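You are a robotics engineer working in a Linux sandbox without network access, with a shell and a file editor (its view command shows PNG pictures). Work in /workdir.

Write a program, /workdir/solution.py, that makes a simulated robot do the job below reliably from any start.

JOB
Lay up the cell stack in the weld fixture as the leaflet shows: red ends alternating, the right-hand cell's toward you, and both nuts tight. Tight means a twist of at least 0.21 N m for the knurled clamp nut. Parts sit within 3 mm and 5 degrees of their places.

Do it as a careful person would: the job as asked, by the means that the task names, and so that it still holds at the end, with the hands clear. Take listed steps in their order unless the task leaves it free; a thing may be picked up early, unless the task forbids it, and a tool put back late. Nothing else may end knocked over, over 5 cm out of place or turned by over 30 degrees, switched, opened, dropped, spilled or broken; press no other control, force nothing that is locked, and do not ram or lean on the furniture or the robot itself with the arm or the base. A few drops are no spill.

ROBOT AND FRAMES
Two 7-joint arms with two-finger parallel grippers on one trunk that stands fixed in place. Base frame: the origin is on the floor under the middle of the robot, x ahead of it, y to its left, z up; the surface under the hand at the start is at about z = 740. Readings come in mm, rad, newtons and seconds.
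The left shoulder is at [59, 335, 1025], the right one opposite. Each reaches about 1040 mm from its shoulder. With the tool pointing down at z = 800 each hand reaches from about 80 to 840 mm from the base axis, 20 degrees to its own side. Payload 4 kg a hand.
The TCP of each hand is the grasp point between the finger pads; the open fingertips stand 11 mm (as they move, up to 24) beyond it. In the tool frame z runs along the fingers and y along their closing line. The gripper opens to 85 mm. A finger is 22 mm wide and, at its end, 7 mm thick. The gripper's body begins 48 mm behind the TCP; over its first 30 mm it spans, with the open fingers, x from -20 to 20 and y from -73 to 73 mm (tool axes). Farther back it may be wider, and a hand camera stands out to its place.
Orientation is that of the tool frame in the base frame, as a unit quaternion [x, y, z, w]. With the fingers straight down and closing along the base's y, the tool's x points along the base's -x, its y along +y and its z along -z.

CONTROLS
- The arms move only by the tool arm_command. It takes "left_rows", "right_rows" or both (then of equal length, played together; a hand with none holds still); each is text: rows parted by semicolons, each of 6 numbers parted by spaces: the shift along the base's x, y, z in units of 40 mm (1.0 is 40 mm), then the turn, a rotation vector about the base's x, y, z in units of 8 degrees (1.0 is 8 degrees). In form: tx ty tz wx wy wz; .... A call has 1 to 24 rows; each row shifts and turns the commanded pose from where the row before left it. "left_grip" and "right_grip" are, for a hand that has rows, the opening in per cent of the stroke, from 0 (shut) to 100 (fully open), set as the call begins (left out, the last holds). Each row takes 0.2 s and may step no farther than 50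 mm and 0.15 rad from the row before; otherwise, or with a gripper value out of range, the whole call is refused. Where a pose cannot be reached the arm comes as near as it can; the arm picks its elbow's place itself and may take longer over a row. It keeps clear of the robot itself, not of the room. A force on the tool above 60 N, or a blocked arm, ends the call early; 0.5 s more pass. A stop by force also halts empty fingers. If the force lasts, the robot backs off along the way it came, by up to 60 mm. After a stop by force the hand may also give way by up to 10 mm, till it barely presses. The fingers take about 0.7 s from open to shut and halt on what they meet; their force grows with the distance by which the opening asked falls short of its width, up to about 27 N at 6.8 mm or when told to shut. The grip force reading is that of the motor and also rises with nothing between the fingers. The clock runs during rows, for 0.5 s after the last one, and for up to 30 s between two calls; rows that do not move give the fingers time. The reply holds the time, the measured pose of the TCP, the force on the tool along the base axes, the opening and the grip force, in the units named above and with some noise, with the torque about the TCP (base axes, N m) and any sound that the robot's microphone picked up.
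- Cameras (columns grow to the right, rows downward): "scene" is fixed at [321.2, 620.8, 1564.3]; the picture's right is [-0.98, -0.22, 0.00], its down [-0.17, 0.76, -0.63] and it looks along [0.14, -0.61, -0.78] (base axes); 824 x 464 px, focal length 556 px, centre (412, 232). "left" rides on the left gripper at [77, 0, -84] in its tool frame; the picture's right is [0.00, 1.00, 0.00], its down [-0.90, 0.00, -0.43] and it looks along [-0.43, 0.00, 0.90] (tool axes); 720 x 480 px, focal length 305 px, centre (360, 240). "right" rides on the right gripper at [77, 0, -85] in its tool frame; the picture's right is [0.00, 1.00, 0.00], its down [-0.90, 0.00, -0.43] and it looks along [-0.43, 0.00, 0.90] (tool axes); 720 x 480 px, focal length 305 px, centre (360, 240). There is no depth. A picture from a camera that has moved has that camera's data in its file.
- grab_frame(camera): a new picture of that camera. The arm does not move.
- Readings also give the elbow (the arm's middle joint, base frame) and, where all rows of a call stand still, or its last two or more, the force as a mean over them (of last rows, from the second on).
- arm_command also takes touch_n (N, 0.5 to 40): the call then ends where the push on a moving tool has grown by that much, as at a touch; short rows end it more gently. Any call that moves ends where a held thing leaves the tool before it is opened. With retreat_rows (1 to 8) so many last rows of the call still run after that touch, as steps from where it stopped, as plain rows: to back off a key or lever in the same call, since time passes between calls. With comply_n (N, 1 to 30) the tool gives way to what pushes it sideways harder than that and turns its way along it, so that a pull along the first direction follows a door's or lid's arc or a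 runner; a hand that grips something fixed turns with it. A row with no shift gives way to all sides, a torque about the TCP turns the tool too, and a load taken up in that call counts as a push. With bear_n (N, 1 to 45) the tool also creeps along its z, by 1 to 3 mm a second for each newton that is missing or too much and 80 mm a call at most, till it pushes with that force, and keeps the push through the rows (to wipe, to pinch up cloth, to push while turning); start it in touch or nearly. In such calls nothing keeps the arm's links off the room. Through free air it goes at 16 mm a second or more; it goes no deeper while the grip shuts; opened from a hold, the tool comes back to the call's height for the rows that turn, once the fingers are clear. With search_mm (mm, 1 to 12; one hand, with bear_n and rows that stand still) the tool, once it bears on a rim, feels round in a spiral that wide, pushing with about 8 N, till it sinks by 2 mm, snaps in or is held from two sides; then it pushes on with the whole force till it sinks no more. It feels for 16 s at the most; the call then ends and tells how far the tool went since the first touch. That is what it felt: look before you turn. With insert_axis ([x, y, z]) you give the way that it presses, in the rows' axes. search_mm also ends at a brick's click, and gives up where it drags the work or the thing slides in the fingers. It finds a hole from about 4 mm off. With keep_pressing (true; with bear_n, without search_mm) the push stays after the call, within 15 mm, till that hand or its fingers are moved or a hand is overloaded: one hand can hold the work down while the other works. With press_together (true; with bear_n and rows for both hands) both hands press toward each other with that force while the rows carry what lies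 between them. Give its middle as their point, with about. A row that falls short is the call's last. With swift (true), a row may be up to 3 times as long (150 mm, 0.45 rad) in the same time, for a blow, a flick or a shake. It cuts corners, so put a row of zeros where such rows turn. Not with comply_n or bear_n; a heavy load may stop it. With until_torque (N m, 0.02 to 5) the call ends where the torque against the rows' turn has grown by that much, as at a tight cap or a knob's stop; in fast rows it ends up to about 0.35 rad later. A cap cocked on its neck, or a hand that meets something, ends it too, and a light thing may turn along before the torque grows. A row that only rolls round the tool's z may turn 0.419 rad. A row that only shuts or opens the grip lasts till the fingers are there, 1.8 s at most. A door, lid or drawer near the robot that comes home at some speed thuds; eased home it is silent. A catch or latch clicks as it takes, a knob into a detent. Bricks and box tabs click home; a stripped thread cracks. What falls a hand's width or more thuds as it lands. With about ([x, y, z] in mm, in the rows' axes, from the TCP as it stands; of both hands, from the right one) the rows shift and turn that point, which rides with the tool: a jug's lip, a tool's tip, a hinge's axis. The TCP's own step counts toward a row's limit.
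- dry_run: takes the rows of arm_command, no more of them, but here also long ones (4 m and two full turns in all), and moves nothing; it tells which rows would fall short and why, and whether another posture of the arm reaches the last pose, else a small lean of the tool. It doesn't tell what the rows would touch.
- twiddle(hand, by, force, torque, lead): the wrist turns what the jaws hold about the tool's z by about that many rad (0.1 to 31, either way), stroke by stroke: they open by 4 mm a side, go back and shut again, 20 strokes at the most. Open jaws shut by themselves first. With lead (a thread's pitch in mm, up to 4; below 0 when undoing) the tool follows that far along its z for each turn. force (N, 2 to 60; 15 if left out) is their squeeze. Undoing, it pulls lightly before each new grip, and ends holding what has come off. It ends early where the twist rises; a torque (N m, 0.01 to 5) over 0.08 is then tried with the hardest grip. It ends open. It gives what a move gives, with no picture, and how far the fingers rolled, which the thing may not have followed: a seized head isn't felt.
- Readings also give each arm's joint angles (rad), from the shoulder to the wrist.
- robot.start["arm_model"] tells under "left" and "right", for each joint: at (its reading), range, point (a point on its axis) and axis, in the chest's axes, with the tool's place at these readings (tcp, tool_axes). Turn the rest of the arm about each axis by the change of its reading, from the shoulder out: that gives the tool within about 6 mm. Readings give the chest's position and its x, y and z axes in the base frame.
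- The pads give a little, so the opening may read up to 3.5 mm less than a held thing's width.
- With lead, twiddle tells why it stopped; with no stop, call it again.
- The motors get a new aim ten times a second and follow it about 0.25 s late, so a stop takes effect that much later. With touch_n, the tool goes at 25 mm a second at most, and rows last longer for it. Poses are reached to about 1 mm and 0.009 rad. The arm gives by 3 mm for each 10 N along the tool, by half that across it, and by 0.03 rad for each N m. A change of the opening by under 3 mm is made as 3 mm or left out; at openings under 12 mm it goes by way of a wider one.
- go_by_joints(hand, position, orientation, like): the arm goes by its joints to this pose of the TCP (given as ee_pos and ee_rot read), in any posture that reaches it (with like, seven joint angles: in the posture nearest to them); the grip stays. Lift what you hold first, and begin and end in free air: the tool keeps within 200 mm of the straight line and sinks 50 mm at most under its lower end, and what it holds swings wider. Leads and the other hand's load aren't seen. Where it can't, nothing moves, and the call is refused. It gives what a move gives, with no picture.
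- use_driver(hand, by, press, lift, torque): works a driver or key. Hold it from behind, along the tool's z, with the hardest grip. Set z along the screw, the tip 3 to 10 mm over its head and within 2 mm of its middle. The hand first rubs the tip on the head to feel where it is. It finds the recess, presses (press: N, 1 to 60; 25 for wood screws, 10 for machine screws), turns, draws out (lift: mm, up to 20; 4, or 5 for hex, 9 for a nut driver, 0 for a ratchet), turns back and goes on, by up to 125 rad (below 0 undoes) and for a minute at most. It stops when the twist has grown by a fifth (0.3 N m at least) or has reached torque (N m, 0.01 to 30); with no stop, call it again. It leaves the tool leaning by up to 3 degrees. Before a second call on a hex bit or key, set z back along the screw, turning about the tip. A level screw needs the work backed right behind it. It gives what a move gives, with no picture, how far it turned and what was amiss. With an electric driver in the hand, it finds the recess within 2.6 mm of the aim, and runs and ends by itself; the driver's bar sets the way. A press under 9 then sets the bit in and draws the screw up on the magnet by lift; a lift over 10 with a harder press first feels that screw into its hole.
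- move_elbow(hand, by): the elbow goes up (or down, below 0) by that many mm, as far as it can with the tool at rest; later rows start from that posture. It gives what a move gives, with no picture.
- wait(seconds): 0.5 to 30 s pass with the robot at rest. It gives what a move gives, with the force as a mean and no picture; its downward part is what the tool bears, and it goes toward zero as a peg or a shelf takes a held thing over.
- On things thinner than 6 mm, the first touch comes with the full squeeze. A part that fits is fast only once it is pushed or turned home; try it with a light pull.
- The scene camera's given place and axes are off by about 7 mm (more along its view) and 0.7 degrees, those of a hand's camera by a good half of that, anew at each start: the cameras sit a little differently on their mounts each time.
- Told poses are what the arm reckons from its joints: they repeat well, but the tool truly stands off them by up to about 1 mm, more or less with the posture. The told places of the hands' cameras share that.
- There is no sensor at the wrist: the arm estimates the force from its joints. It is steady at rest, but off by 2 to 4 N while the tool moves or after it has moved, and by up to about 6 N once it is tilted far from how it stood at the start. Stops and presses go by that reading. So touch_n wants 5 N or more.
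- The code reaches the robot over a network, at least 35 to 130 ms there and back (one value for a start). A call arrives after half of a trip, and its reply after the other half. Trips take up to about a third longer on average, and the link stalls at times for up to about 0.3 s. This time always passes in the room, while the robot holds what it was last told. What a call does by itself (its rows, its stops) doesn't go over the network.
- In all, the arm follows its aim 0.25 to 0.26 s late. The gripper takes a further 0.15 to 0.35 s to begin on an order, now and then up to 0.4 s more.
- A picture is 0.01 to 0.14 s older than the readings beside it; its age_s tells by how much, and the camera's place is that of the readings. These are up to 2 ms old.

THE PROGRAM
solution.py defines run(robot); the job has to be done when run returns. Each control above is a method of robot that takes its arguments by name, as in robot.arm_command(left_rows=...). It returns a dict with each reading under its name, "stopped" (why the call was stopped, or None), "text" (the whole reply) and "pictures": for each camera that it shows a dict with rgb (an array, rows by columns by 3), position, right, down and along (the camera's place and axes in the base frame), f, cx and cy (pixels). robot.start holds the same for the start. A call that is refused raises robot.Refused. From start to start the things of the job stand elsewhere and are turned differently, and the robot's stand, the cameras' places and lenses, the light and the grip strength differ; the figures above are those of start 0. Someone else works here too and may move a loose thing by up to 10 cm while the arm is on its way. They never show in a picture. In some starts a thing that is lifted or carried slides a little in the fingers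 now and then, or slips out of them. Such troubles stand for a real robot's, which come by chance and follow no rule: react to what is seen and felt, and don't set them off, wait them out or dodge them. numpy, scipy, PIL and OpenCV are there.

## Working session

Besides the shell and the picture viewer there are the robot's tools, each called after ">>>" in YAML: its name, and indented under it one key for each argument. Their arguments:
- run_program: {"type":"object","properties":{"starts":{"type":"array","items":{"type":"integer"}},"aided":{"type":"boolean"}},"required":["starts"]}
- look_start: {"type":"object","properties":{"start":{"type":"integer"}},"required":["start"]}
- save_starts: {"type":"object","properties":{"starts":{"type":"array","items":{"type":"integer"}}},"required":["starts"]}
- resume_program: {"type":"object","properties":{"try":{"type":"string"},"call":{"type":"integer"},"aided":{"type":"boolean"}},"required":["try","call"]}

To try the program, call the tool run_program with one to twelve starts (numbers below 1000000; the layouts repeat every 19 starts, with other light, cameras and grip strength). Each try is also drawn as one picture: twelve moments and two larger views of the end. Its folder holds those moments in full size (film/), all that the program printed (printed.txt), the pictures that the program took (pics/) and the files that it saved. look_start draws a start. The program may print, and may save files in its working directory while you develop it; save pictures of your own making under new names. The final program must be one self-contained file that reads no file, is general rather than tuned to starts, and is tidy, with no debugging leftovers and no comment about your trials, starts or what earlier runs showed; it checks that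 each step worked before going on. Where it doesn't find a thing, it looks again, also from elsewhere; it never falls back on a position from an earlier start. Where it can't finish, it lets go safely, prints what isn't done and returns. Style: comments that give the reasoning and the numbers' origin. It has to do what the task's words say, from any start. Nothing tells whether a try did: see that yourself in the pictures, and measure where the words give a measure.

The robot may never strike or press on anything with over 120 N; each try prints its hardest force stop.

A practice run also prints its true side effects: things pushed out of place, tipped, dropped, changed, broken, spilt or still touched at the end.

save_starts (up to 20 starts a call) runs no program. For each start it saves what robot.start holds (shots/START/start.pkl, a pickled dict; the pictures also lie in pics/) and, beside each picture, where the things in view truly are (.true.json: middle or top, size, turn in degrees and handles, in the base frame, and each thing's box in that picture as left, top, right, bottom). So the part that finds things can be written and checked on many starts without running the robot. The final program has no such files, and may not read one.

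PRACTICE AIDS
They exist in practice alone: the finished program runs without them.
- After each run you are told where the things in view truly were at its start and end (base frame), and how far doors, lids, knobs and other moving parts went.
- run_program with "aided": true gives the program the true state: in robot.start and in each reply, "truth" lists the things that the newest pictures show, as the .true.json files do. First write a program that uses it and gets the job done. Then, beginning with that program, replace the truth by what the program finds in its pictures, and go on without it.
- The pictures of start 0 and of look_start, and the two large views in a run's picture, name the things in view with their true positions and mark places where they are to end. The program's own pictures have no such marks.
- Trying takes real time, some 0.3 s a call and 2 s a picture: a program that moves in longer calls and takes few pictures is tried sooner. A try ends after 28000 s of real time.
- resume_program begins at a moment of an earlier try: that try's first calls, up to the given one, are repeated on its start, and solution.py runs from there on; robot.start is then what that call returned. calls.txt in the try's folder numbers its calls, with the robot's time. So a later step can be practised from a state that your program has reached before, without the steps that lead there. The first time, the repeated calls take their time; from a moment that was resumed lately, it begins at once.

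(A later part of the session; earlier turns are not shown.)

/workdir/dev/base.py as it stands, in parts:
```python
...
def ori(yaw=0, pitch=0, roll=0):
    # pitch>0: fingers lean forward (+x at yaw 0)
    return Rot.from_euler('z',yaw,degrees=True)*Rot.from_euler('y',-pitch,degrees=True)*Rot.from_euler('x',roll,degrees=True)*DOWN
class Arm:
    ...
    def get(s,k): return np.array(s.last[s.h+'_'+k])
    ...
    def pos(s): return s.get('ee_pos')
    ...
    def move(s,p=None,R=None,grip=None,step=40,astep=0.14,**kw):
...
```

```bash
cd /workdir; ls runs/003_start0 runs/003_start0/pics; cat runs/003_start0/calls.txt | cut -c1-200 | head -8; head -30 runs/003_start0/printed.txt | cut -c1-200
```

```text
runs/003_start0:
calls.txt
film
film.png
pics
printed.txt
solution.py

runs/003_start0/pics:
000_left.json
000_left.png
000_right.json
000_right.png
000_scene.json
000_scene.png
002_right.json
002_right.png
004_right.json
004_right.png
006_right.json
006_right.png
009_right.json
009_right.png
011_right.json
011_right.png
013_right.json
013_right.png
015_right.json
015_right.png
018_right.json
018_right.png
020_right.json
020_right.png
022_right.json
022_right.png
025_right.json
025_right.png
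027_right.json
027_right.png
029_right.json
029_right.png
032_right.json
032_right.png
1 1.2 s arm_command
2 1.2 s grab_frame
3 2.7 s arm_command
4 2.7 s grab_frame
5 3.9 s arm_command
6 3.9 s grab_frame
7 5.4 s arm_command
8 5.5 s grab_frame
t: 1.2
left_ee_pos: [496.3, 220.9, 1058.2]
left_ee_rot: [0.001, 1.0, 0.0, 0.0]
left_wrist_force: [-0.6, 0.5, -1.1]
left_ft_torque: [-0.04, -0.01, -0.01]
left_width: 85.1
left_finger_force: 0.1
left_joint angles: [-0.264, 0.447, -0.801, 1.384, 0.319, 1.442, 2.615]
left_elbow: [230.0, 382.9, 1405.9]
right_ee_pos: [560.1, -110.1, 999.4]
right_ee_rot: [0.002, 0.996, -0.001, 0.086]
right_wrist_force: [-1.0, 0.1, -0.1]
right_ft_torque: [-0.14, -0.33, 0.06]
right_width: 85.1
right_finger_force: 0.1
right_joint angles: [0.042, 0.593, -0.724, 1.36, 0.52, 1.211, 2.33]
right_elbow: [292.0, -326.7, 1376.0]
right joints allow a turn about the tool's z of: [6.283, -1.047]
chest position: [0.2, -0.0, 1024.8]
chest axes: [[1.0, 0.0, -0.0001], [0.0, 1.0, 0.0], [0.0001, 0.0, 1.0]]
dict_keys(['stopped', 'text', 't', 'left_ee_pos', 'left_ee_rot', 'left_wrist_force', 'left_ft_torque', 'left_width', 'left_finger_force', 'left_joint angles', 'left_elbow', 'right_ee_pos', 'right_ee_r
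taken dict_keys(['stopped', 'text', 'taken', 'pictures'])
[700, -110, 960] 2.7 [ 700.6 -109.6  960.2] [-0.001  0.954  0.001  0.301] [ 0.161  0.661 -0.476  1.473  0.942  0.689  2.037]
[740, -30, 930] 3.9 [739.8 -31.  930.3] [-0.001  0.954  0.     0.301] [ 0.319  0.846 -0.447  1.206  0.956  0.796  2.025]
[740, -170, 930] 5.4 [ 739.7 -170.   930.2] [-0.002  0.953  0.     0.302] [ 0.037  0.728 -0.468  1.459  0.96   0.592  2.129]
[690, -170, 870] 6.6 [ 689.4 -169.8  869.4] [ 0.003  0.954 -0.001  0.301] [ 0.178  0.702 -0.253  1.698  1.171  0.382  1.777]
[690, -30, 870] 8.0 [690.4 -29.1 870.4] [ 0.001  0.954 -0.001  0.301] [ 0.41   0.82  -0.312  1.447  1.075  0.623  1.751]
[690, -110, 960] 9.9 [ 689.7 -110.4  959.6] [-0.003  1.     0.001 -0.001] [ 0.188  1.063 -0.703  0.508  0.602  1.674  2.637]
[640, -110, 900] 11.2 [ 666.7 -110.5  932. ] [-0.002  0.995  0.    -0.101] [ 0.305  1.276 -0.672  0.047  0.592  2.019  2.782]
[640, -110, 900] 12.9 [ 640.  -110.1  899.4] [0.002 1.    0.001 0.   ] [ 0.072  0.974 -0.754  0.984  0.613  1.379  2.447]
```

View /workdir/runs/003_start0/film.png

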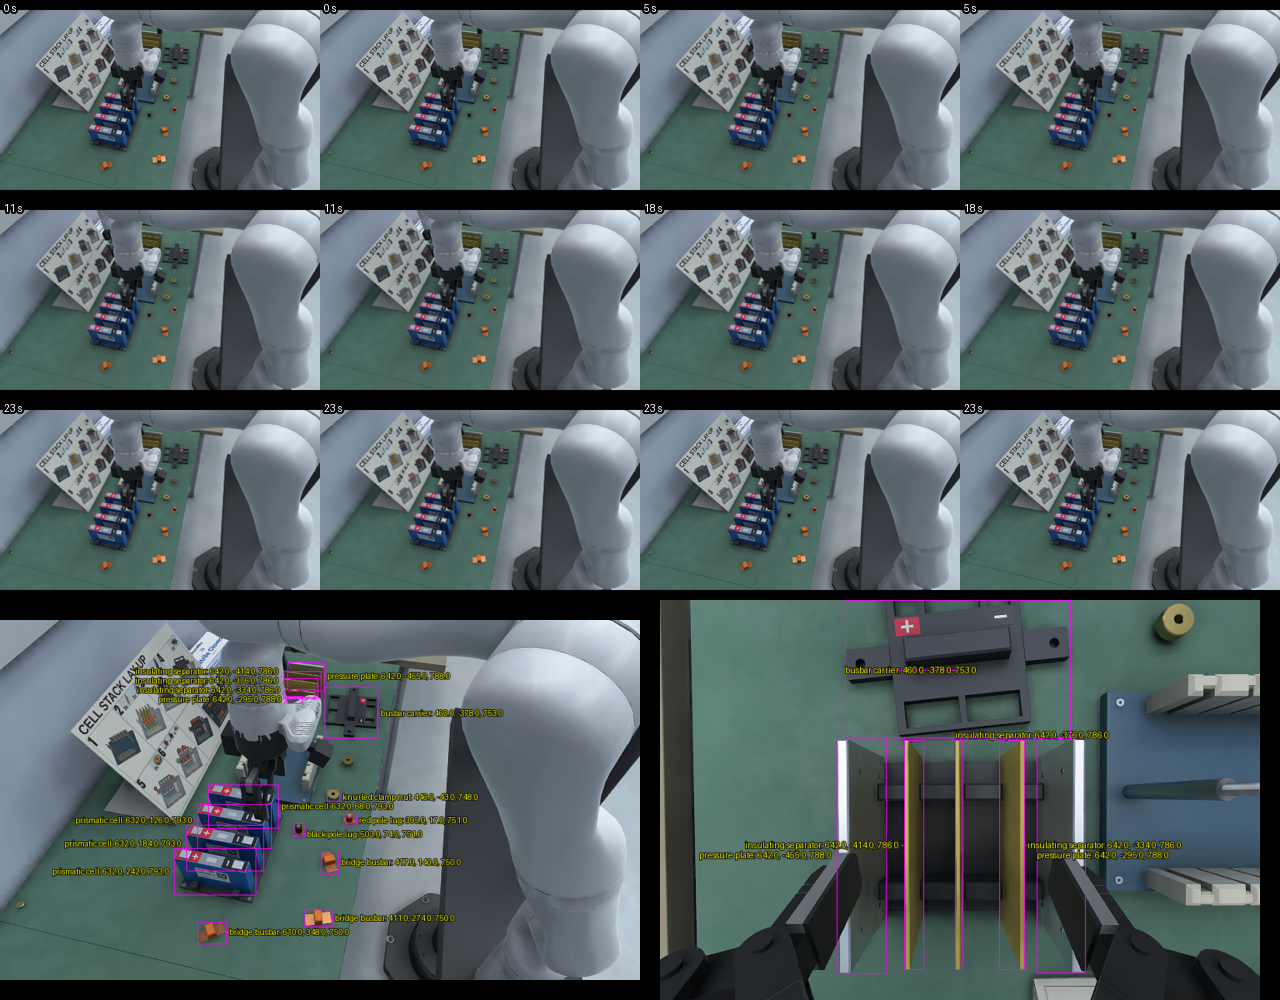

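```bash
cd /workdir; cat > dev/mont.py <<'EOF'
import sys
from PIL import Image
# usage: mont.py out cols scale rot files...
out,cols,sc,rot=sys.argv[1],int(sys.argv[2]),float(sys.argv[3]),int(sys.argv[4])
ims=[Image.open(f).convert('RGB').rotate(rot,expand=True) for f in sys.argv[5:]]
ims=[i.resize((int(i.width*sc),int(i.height*sc)),Image.LANCZOS) for i in ims]
w=max(i.width for i in ims);h=max(i.height for i in ims)
W=Image.new('RGB',(w*cols,h*((len(ims)+cols-1)//cols)))
for k,i in enumerate(ims): W.paste(i,((k%cols)*w,(k//cols)*h))
W.save(out)
EOF
P=runs/003_start0/pics; python3 dev/mont.py v/m.png 2 1.3 180 $P/006_right.png $P/009_right.png $P/013_right.png $P/011_right.png
```

```text
(no output)
```

View /workdir/v/m.png

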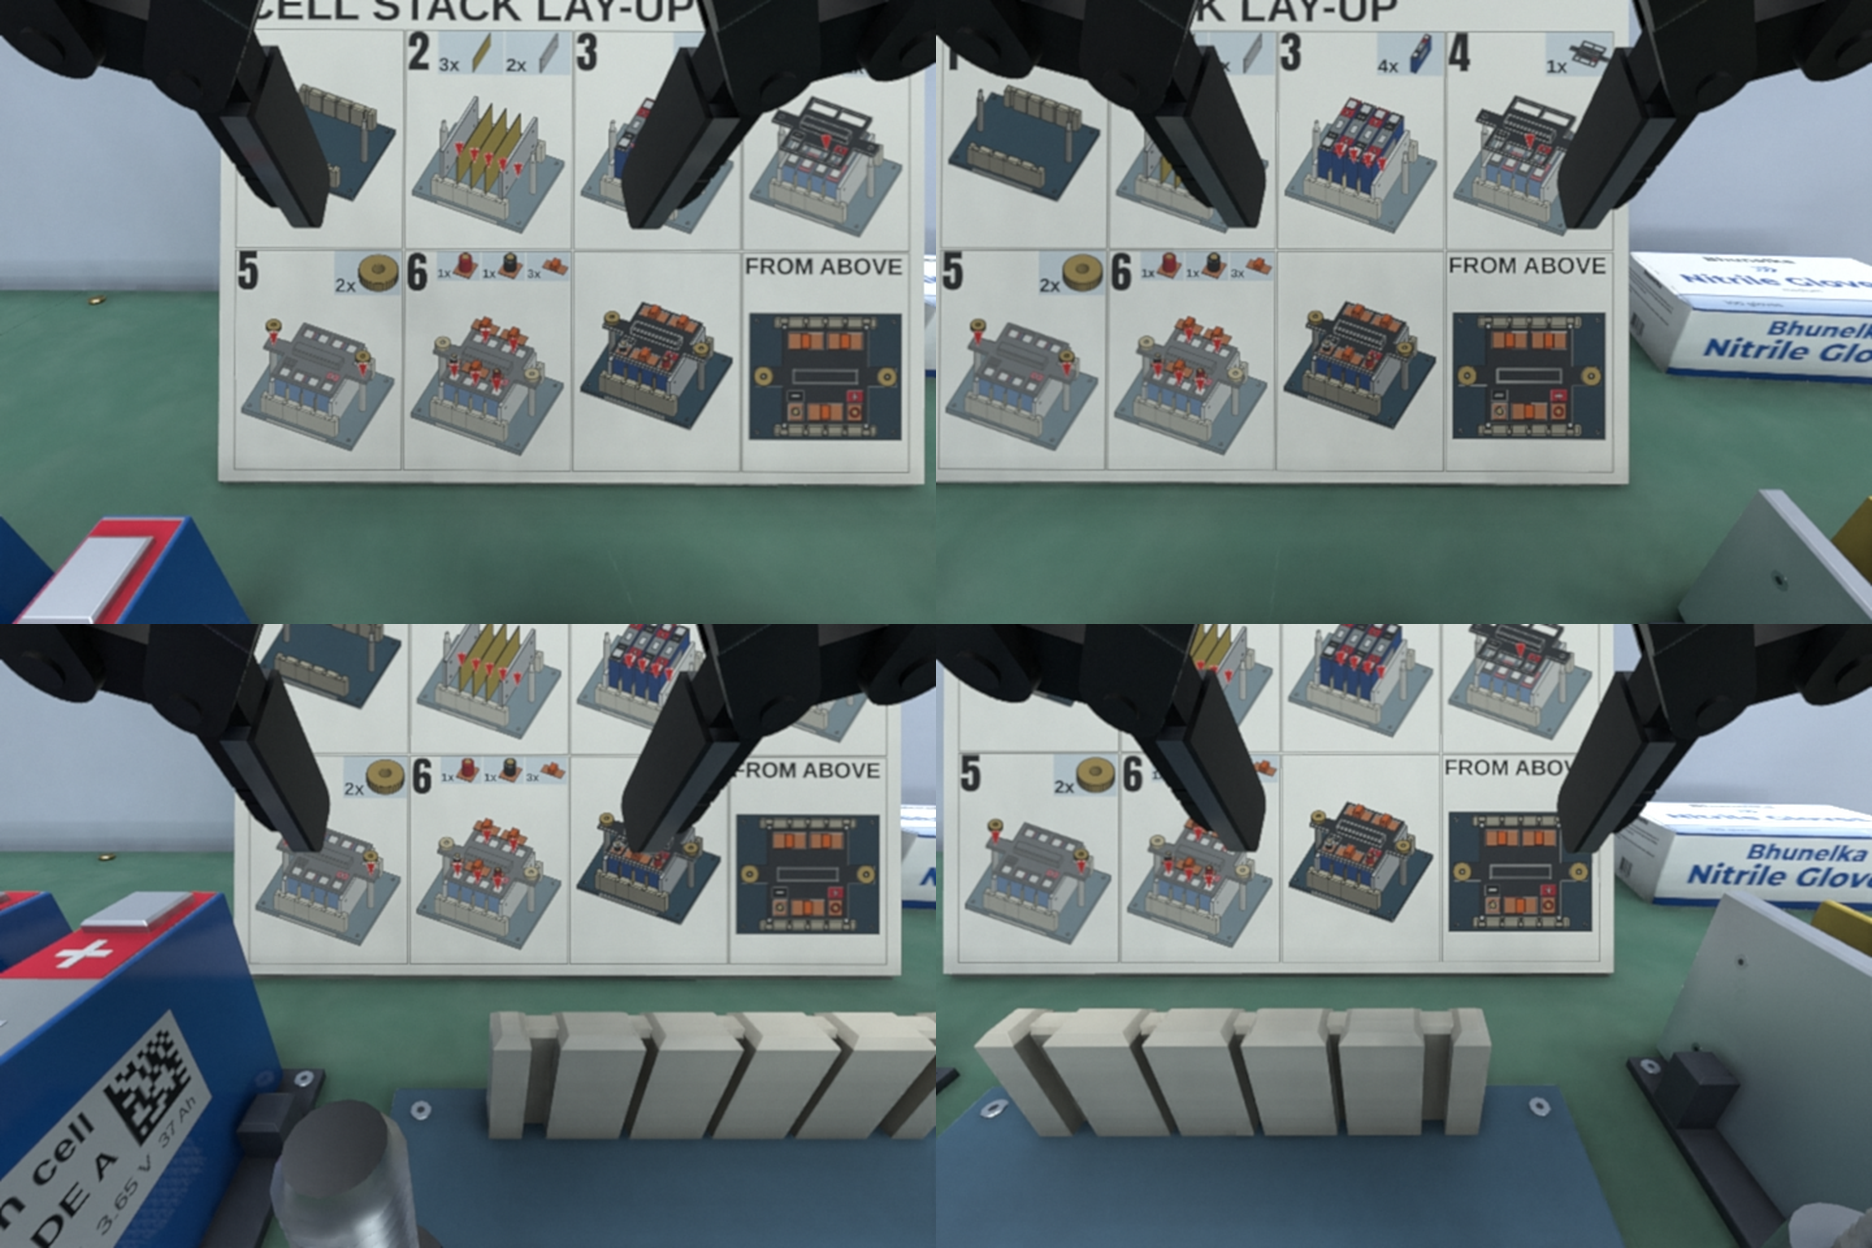

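```bash
cd /workdir; P=runs/003_start0/pics; python3 dev/mont.py v/m.png 2 1.3 180 $P/015_right.png $P/020_right.png $P/018_right.png $P/022_right.png;  python3 dev/mont.py v/m2.png 2 1.3 180 $P/025_right.png $P/027_right.png $P/029_right.png $P/032_right.png
python3 -c "
from PIL import Image
im=Image.open('$P/009_right.png').rotate(180).crop((0,20,540,370)).resize((1890,1225),Image.LANCZOS).save('v/leaf.png')"
```

```text
(no output)
```

View /workdir/v/m.png

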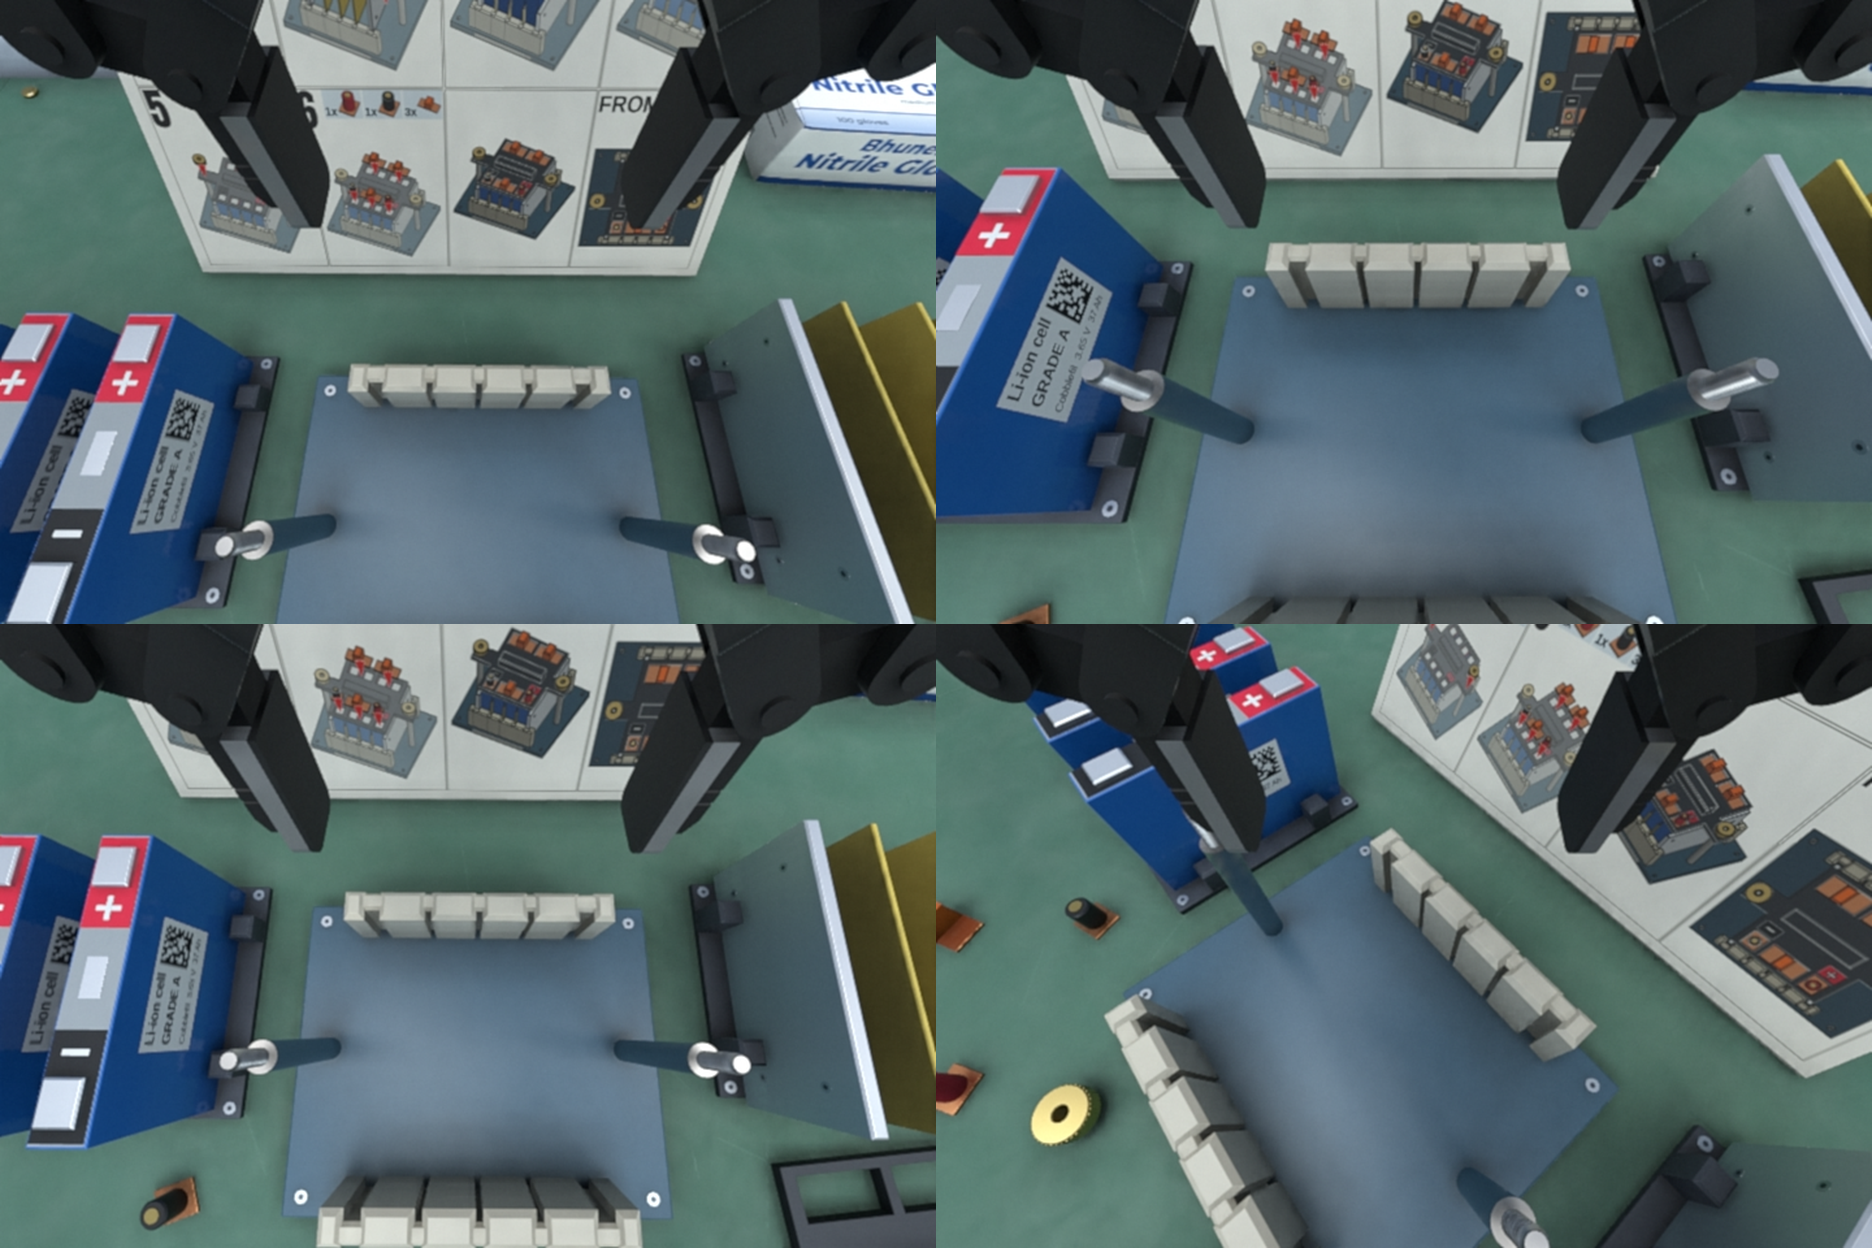

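View /workdir/v/m2.png

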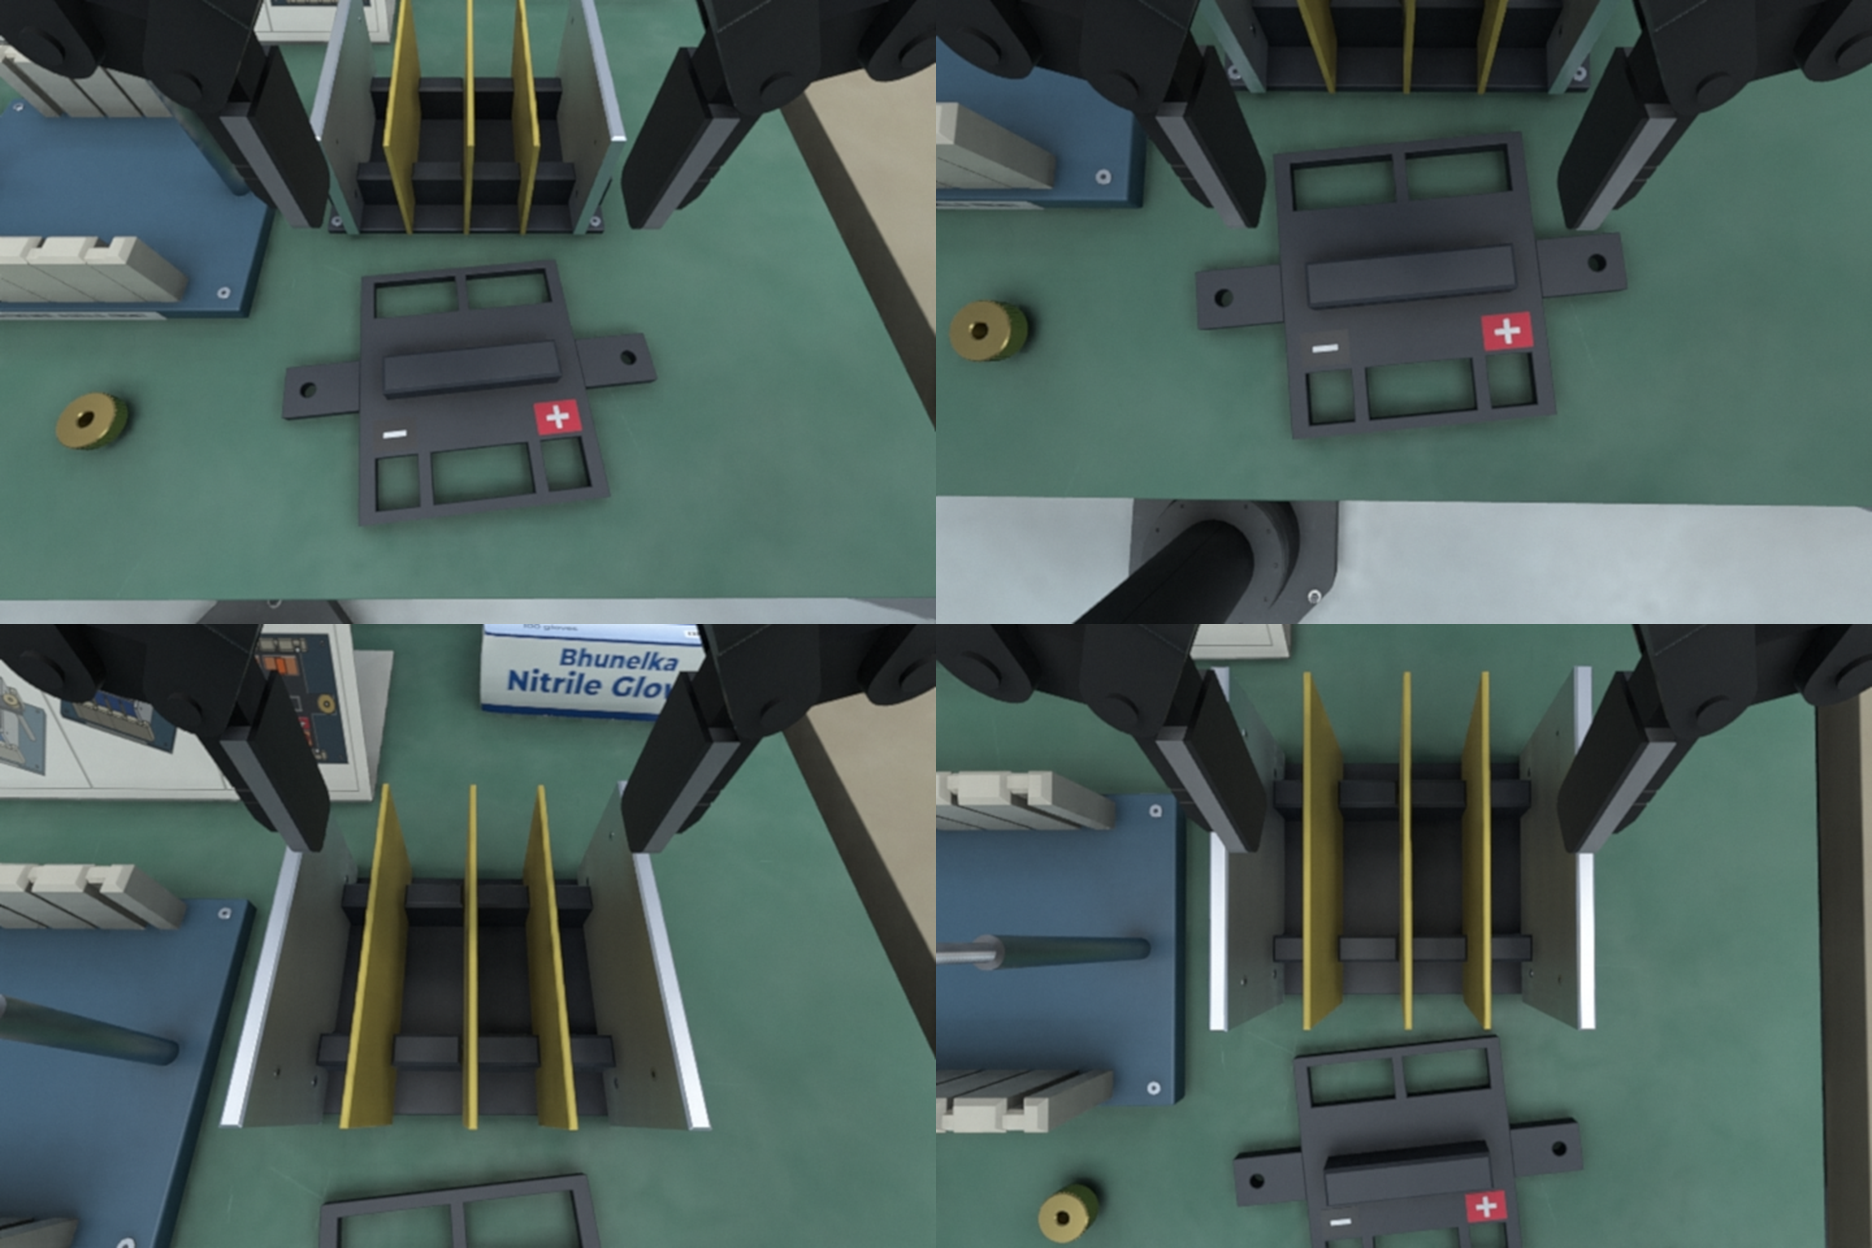

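View /workdir/v/leaf.png

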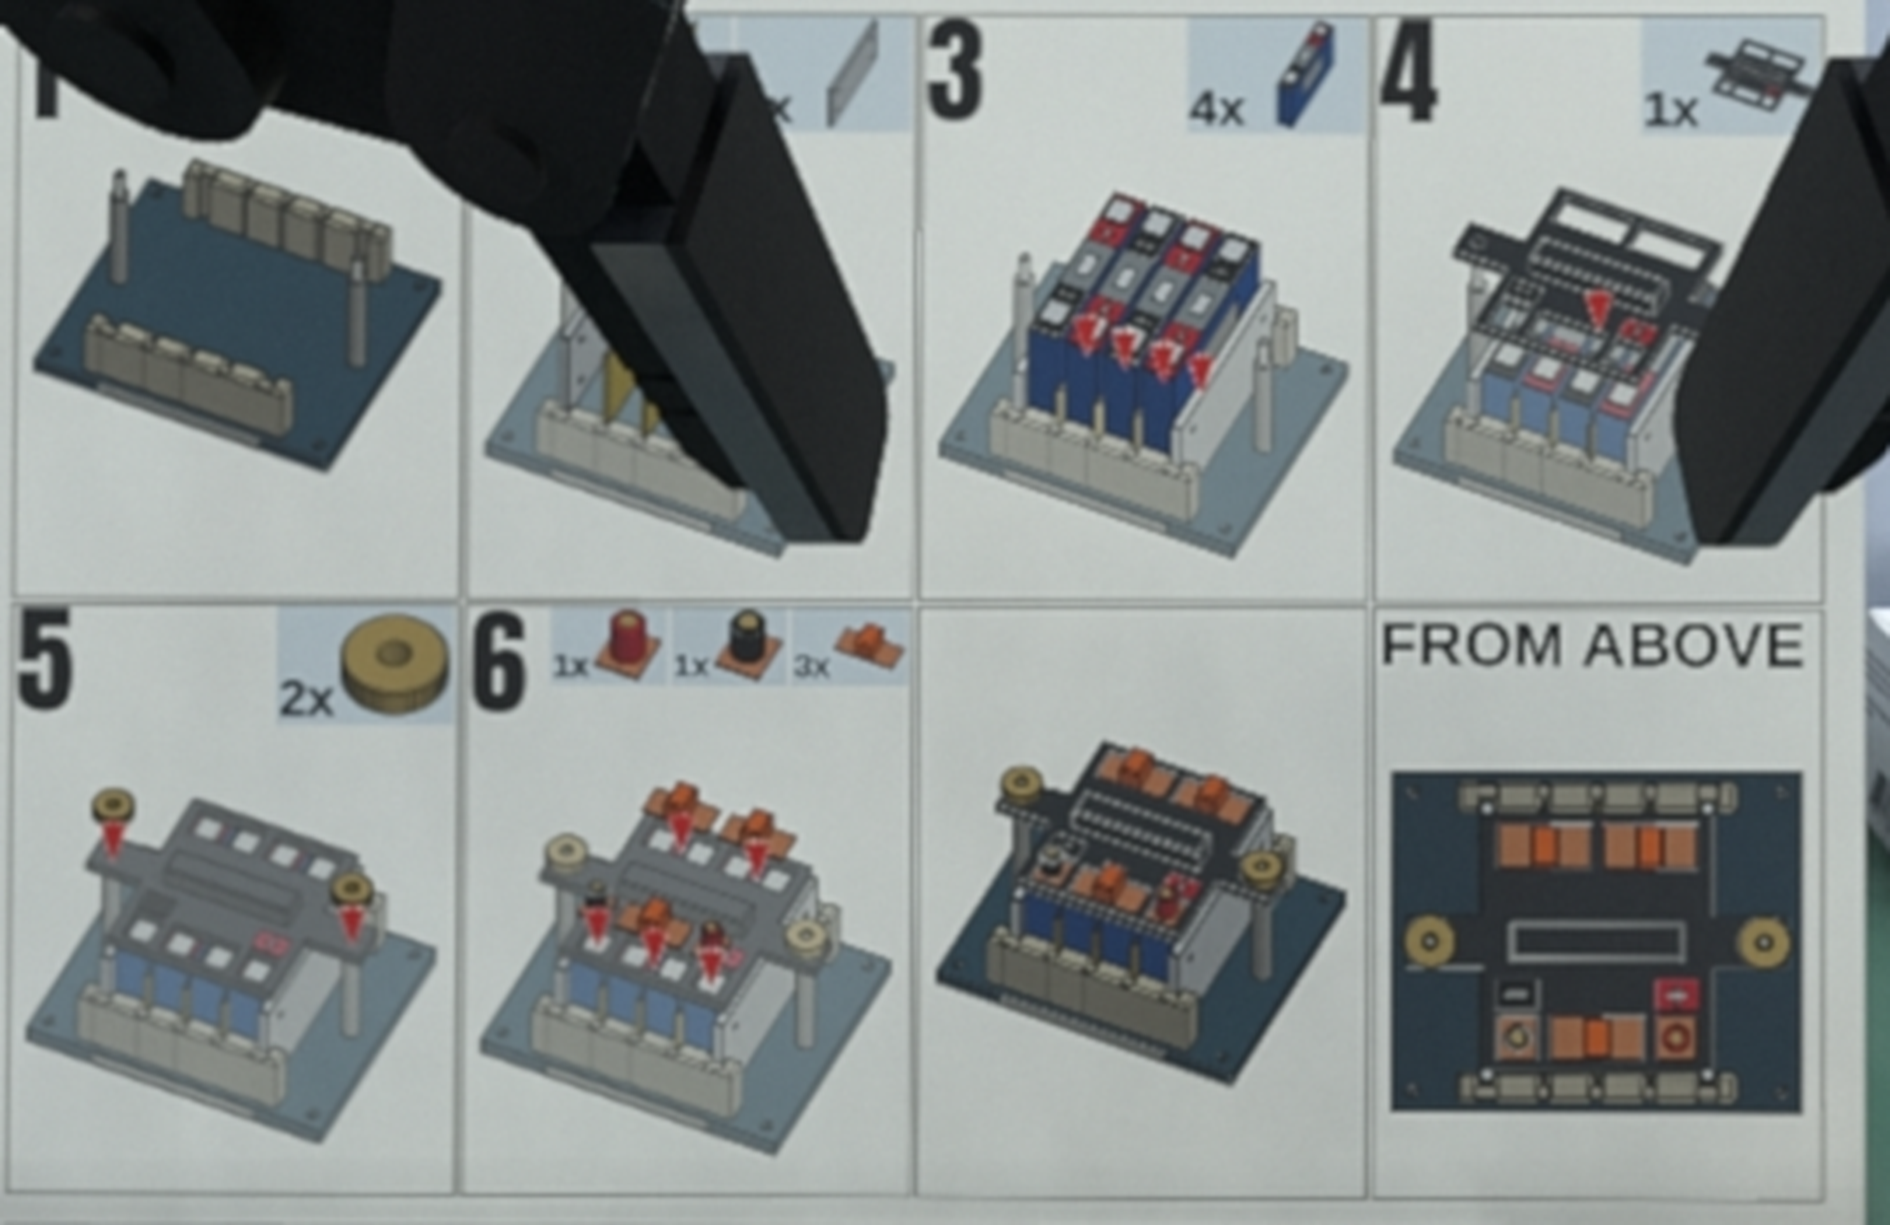

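```bash
cd /workdir
cat > dev/e2.py <<'EOF'
def run(robot):
    R=Arm(robot,'right'); L=Arm(robot,'left')
    data=[]
    def snap(A,tag,other=None):
        A.last=robot.arm_command(**{A.h+'_rows':'0 0 0 0 0 0'})
        pic=robot.grab_frame(camera=A.h)['pictures'][A.h]
        data.append(dict(tag=tag,hand=A.h,pic=pic,read={k:v for k,v in A.last.items() if k not in('pictures','text')}))
        print(tag,A.pos,A.get('joint angles'))
    def look(A,tgt,yaw,lean,dist,tag,up=10):
        o=ori(yaw,lean)
        a=np.radians(25.6-up); d=o.apply([-np.sin(a),0,np.cos(a)])
        p=np.array(tgt)-d*dist-o.apply([77,0,-84])
        assert p[2]>790
        # turn in steps so that the wrist unwinds the same way
        while abs(yaw-A.yaw)>100:
            A.yaw+=np.sign(yaw-A.yaw)*90
            A.move([*A.pos[:2],max(A.pos[2],950)],ori(A.yaw,0))
        A.yaw=yaw
        A.move(p,o); snap(A,tag)
    R.yaw=L.yaw=0
    print(robot.dry_run(right_rows='10 0 0 0 0 0; 0 0 0 0 0 10')['text'])
    print(robot.dry_run(right_rows='1 0 0 0 0 0; 0 0 0 0 0 -20'))
    L.move([400,330,1050])
    F=[522,-60,770]
    for yaw,lean,dist in [(0,0,330),(0,-15,260),(0,20,290),(30,10,270),(-45,0,270),(-90,0,270),(-90,-15,250),(-135,0,270),(-180,0,270),(-180,-15,300),(-225,0,270),(-270,0,270)]:
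        look(R,F,yaw,lean,dist,'fix')
    look(R,[522,-60,790],-180,-15,240,'fix')
    look(R,[600,-60,790],0,0,200,'comb')
    look(R,[600,-60,790],0,-15,180,'comb')
    for yaw,lean,dist in [(0,-15,230),(0,10,230),(-90,0,230),(-180,0,250)]:
        look(R,[354,-333,750],yaw,lean,dist,'carrier')
    look(R,[542,-325,800],-180,-10,250,'plates')
    look(R,[542,-325,800],-90,0,250,'plates')
    look(R,[542,-325,800],0,0,250,'plates')
    R.move([400,-200,950],ori(0,0))
    look(R,[316,-98,750],0,-10,150,'nut')
    look(R,[316,-98,750],0,20,160,'nut')
    look(R,[286,-4,750],0,-10,150,'lug')
    look(R,[286,-4,750],0,20,160,'lug')
    look(R,[286,-4,750],-90,10,160,'lug')
    R.move([380,-300,1000],ori(0,0))
    for yaw,lean,dist in [(0,0,330),(0,20,290),(-90,0,270),(-180,0,270),(-270,0,270)]:
        look(L,F,yaw,lean,dist,'fix')
    for yaw,lean,dist in [(-180,0,220),(-90,0,220),(0,0,220),(0,-15,200)]:
        look(L,[532,176,840],yaw,lean,dist,'cell')
    L.move([360,160,950],ori(0,0))
    for yaw,lean,dist in [(0,-10,150),(0,20,160),(-90,0,160)]:
        look(L,[362,170,750],yaw,lean,dist,'bridge')
    L.move([400,150,1000],ori(0,0))
    # the left camera looks at the right gripper from the side
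    R.move([480,-100,1000],ori(-90,0))
    L.move([480,130,1000],ori(-90,0)); L.move([480,110,1010],ori(-90,55))
    snap(L,'grip')
    R.move(grip=30); R.move(grip=30); R.move(grip=30); snap(L,'grip')
    R.move(grip=0); R.move(grip=0); snap(L,'grip')
    R.move(R=ori(0,0)); snap(L,'grip')
    R.move(R=ori(-90,0));R.move(R=ori(-180,0)); snap(L,'grip')
    pickle.dump(data,open('data.pkl','wb'))
EOF
cat dev/base.py dev/e2.py > solution.py
```

```text
(no output)
```

>>> run_program:
  starts: [1]

```text
start 1: the program ran to its end; ended at 157 s after 146 calls; force stops 0; side effects: none; picture: runs/004_start1/film.png
truly, at the start (base frame, mm): prismatic cell middle [554.0, 355.0, 792.0], turned -24.0 degrees; prismatic cell middle [532.0, 234.0, 793.0], turned -90.0 degrees; prismatic cell middle [532.0, 176.0, 793.0], turned -90.0 degrees; prismatic cell middle [532.0, 118.0, 793.0], turned -90.0 degrees; pressure plate middle [542.0, -245.0, 788.0], turned -90.0 degrees; pressure plate middle [542.0, -405.0, 788.0], turned -90.0 degrees; insulating separator middle [542.0, -284.0, 786.0], turned -90.0 degrees; insulating separator middle [542.0, -326.0, 786.0], turned -90.0 degrees; insulating separator middle [542.0, -364.0, 786.0], turned -90.0 degrees; busbar carrier middle [354.0, -333.0, 753.0], turned -93.0 degrees; bridge busbar middle [373.0, 255.0, 750.0], turned 132.0 degrees; bridge busbar middle [349.0, 101.0, 750.0], turned 25.0 degrees; bridge busbar middle [362.0, 159.0, 750.0], turned 17.0 degrees; black pole lug middle [286.0, -4.0, 751.0], turned 89.0 degrees; red pole lug middle [283.0, 212.0, 751.0], turned 40.0 degrees; knurled clamp nut middle [316.0, -98.0, 748.0], turned 169.0 degrees
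truly, at the end (base frame, mm): prismatic cell middle [554.0, 355.0, 792.0], turned -24.0 degrees; prismatic cell middle [532.0, 234.0, 793.0], turned -90.0 degrees; prismatic cell middle [532.0, 176.0, 793.0], turned -90.0 degrees; prismatic cell middle [532.0, 118.0, 793.0], turned -90.0 degrees; pressure plate middle [542.0, -245.0, 788.0], turned -90.0 degrees; pressure plate middle [542.0, -405.0, 788.0], turned -90.0 degrees; insulating separator middle [542.0, -284.0, 786.0], turned -90.0 degrees; insulating separator middle [542.0, -326.0, 786.0], turned -90.0 degrees; insulating separator middle [542.0, -364.0, 786.0], turned -90.0 degrees; busbar carrier middle [354.0, -333.0, 753.0], turned -93.0 degrees; bridge busbar middle [373.0, 255.0, 750.0], turned 132.0 degrees; bridge busbar middle [349.0, 101.0, 750.0], turned 25.0 degrees; bridge busbar middle [362.0, 159.0, 750.0], turned 17.0 degrees; black pole lug middle [286.0, -4.0, 751.0], turned 89.0 degrees; red pole lug middle [283.0, 212.0, 751.0], turned 40.0 degrees; knurled clamp nut middle [316.0, -98.0, 748.0], turned 169.0 degrees
  1.208 -2.014]
fix [471.8 -60.3 929. ] [ 0.607  0.424 -0.103  1.765  0.304  0.778 -0.894]
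comb [623.2 -59.3 898.8] [ 0.14   1.014 -0.852  0.953  0.7    1.422  2.334]
comb [650.2 -60.1 868.3] [ 0.374  1.374 -0.792  0.047  0.681  1.969  2.704]
carrier [ 404.7 -332.9  880. ] [-0.658  0.749 -1.04   1.819  0.578  1.241  2.531]
carrier [ 345.5 -333.   888. ] [-1.079  0.337 -1.279  2.368  0.658  0.593  2.445]
carrier [ 353.4 -348.6  888.2] [-0.695  0.309 -0.77   2.196  0.319  0.752  1.286]
carrier [ 343.7 -332.8  905.6] [-0.398  0.178 -0.436  2.206  0.106  0.771 -0.103]
plates [ 505.3 -325.3  952.3] [-0.328  0.344 -0.442  1.819  0.206  0.846 -0.202]
plates [ 542.6 -334.7  957.4] [-0.489  0.614 -0.801  1.497  0.459  1.218  1.192]
plates [ 552.4 -324.7  956.4] [-0.593  0.799 -1.171  1.449  0.74   1.381  2.538]
nut [362.3 -98.  803.4] [-0.035  0.888 -0.981  1.887  0.731  0.956  1.843]
nut [324.4 -97.8 827.4] [ 0.581  0.466 -0.501  2.347  1.265  0.541  0.963]
lug [332.3  -3.6 802.8] [ 0.244  0.897 -0.899  1.763  0.653  0.953  1.745]
lug [294.2  -4.1 827.7] [ 0.859  0.545 -0.445  2.136  1.033  0.653  1.021]
lug [285.6 -25.8 825.5] [ 0.794  0.602 -0.302  1.892  0.339  0.852  0.264]
fix [ 510.7  -60.7 1003.8] [ 0.48   0.806 -0.609  0.89   0.428  1.546  2.201]
fix [454.5 -59.9 953.4] [ 0.614  0.572 -0.504  1.527  0.674  1.016  1.777]
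fix [511.4 -63.3 947. ] [ 0.284  1.354 -1.939  1.096  1.583  1.955  3.061]
fix [510.  -62.9 946. ] [ 0.318  1.421 -2.079  1.105  1.714  2.051  3.058]
fix [522.6 -56.3 946.3] [ 0.278  1.119 -1.396  0.976  1.105  1.693  0.333]
cell [514.4 176.2 968.2] [-0.333  0.836 -1.312  1.471  0.805  1.45  -0.99 ]
cell [532.5 158.3 968.5] [-0.152  0.693 -0.916  1.393  0.552  1.325 -2.353]
cell [549.3 176.4 967.1] [ 0.77   0.637  0.829  1.396 -0.473  1.314 -3.06 ]
cell [582.7 175.9 938.9] [ 0.565  0.918  0.812  0.97  -0.597  1.716 -3.058]
bridge [408.6 170.3 803. ] [ 1.077  0.937  1.162  1.911 -0.925  1.199 -2.635]
bridge [370.4 169.3 827.8] [ 1.546  0.696  1.293  2.45  -1.417  0.52  -2.293]
bridge [361.6 136.8 820.4] [ 1.262  0.663  1.009  2.136 -0.819  0.801 -1.295]
grip [ 479.5  110.5 1009.2] [ 0.464  0.56   0.799  1.873 -1.26   1.574 -0.735]
grip [ 479.5  110.5 1009.3] [ 0.464  0.56   0.799  1.873 -1.26   1.574 -0.735]
grip [ 479.5  110.5 1009.3] [ 0.464  0.56   0.799  1.873 -1.26   1.574 -0.735]
grip [ 479.5  110.4 1009.3] [ 0.464  0.56   0.799  1.873 -1.26   1.574 -0.735]
grip [ 479.5  110.5 1009.3] [ 0.464  0.559  0.799  1.873 -1.26   1.574 -0.735]
```

```bash
cd /workdir; head -22 runs/004_start1/printed.txt | cut -c1-600; ls runs/004_start1
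python3 -c "
import pickle
from PIL import Image
D=pickle.load(open('runs/004_start1/data.pkl','rb'))
for i,d in enumerate(D):
    Image.fromarray(d['pic']['rgb']).save(f'v/d{i}.png'); print(i,d['tag'],d['hand'],end='; ')
"
python3 dev/mont.py v/m.png 3 0.9 180 v/d{22,23,24,25,26,36,37,38,35}.png
```

```text
right hand would fall short: row 1, 2 (row 1: joint 6 at its end (1 is at the shoulder); short by 129.0 mm and 0.0 rad; no clear posture reaches the last pose from here)
{'stopped': None, 'text': 'every row is in reach', 'every row is in reach': '', 'pictures': {}}
fix [ 510.1  -60.3 1003.3] [ 0.054  0.738 -0.998  1.232  0.606  1.471  2.166]
fix [572.4 -59.7 929.1] [ 0.166  1.075 -0.92   0.754  0.593  1.742  2.388]
fix [453.8 -60.6 953.3] [ 0.099  0.497 -0.932  1.819  0.852  0.969  1.728]
fix [499.7 -72.9 943.5] [-0.122  0.717 -1.119  1.618  0.789  1.1    2.484]
fix [524.7 -62.7 946.7] [ 0.127  0.74  -0.759  1.295  0.499  1.302  1.48 ]
fix [522.5 -64.4 945.9] [ 0.204  0.681 -0.581  1.323  0.377  1.243  0.764]
fix [ 522.  -110.8  919.2] [-0.143  0.656 -0.717  1.573  0.223  0.939  1.011]
fix [518.9 -62.8 945.9] [ 0.312  0.635 -0.374  1.339  0.23   1.206  0.091]
fix [518.  -60.1 946.6] [ 0.435  0.613 -0.169  1.339  0.106  1.199 -0.614]
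fix [472.1 -59.8 968.7] [ 0.592  0.377 -0.115  1.688  0.262  0.897 -0.845]
fix [519.  -57.  945.3] [ 0.552  0.609  0.023  1.335 -0.005  1.197 -1.314]
fix [522.  -55.6 946.8] [ 0.642  0.616  0.19   1.326 -0.117  1.208 -2.014]
fix [471.8 -60.3 929. ] [ 0.607  0.424 -0.103  1.765  0.304  0.778 -0.894]
comb [623.2 -59.3 898.8] [ 0.14   1.014 -0.852  0.953  0.7    1.422  2.334]
comb [650.2 -60.1 868.3] [ 0.374  1.374 -0.792  0.047  0.681  1.969  2.704]
carrier [ 404.7 -332.9  880. ] [-0.658  0.749 -1.04   1.819  0.578  1.241  2.531]
carrier [ 345.5 -333.   888. ] [-1.079  0.337 -1.279  2.368  0.658  0.593  2.445]
carrier [ 353.4 -348.6  888.2] [-0.695  0.309 -0.77   2.196  0.319  0.752  1.286]
carrier [ 343.7 -332.8  905.6] [-0.398  0.178 -0.436  2.206  0.106  0.771 -0.103]
plates [ 505.3 -325.3  952.3] [-0.328  0.344 -0.442  1.819  0.206  0.846 -0.202]
calls.txt
data.pkl
film
film.png
pics
printed.txt
solution.py
0 fix right; 1 fix right; 2 fix right; 3 fix right; 4 fix right; 5 fix right; 6 fix right; 7 fix right; 8 fix right; 9 fix right; 10 fix right; 11 fix right; 12 fix right; 13 comb right; 14 comb right; 15 carrier right; 16 carrier right; 17 carrier right; 18 carrier right; 19 plates right; 20 plates right; 21 plates right; 22 nut right; 23 nut right; 24 lug right; 25 lug right; 26 lug right; 27 fix left; 28 fix left; 29 fix left; 30 fix left; 31 fix left; 32 cell left; 33 cell left; 34 cell left; 35 cell left; 36 bridge left; 37 bridge left; 38 bridge left; 39 grip left; 40 grip left; 41 grip left; 42 grip left; 43 grip left; 
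```

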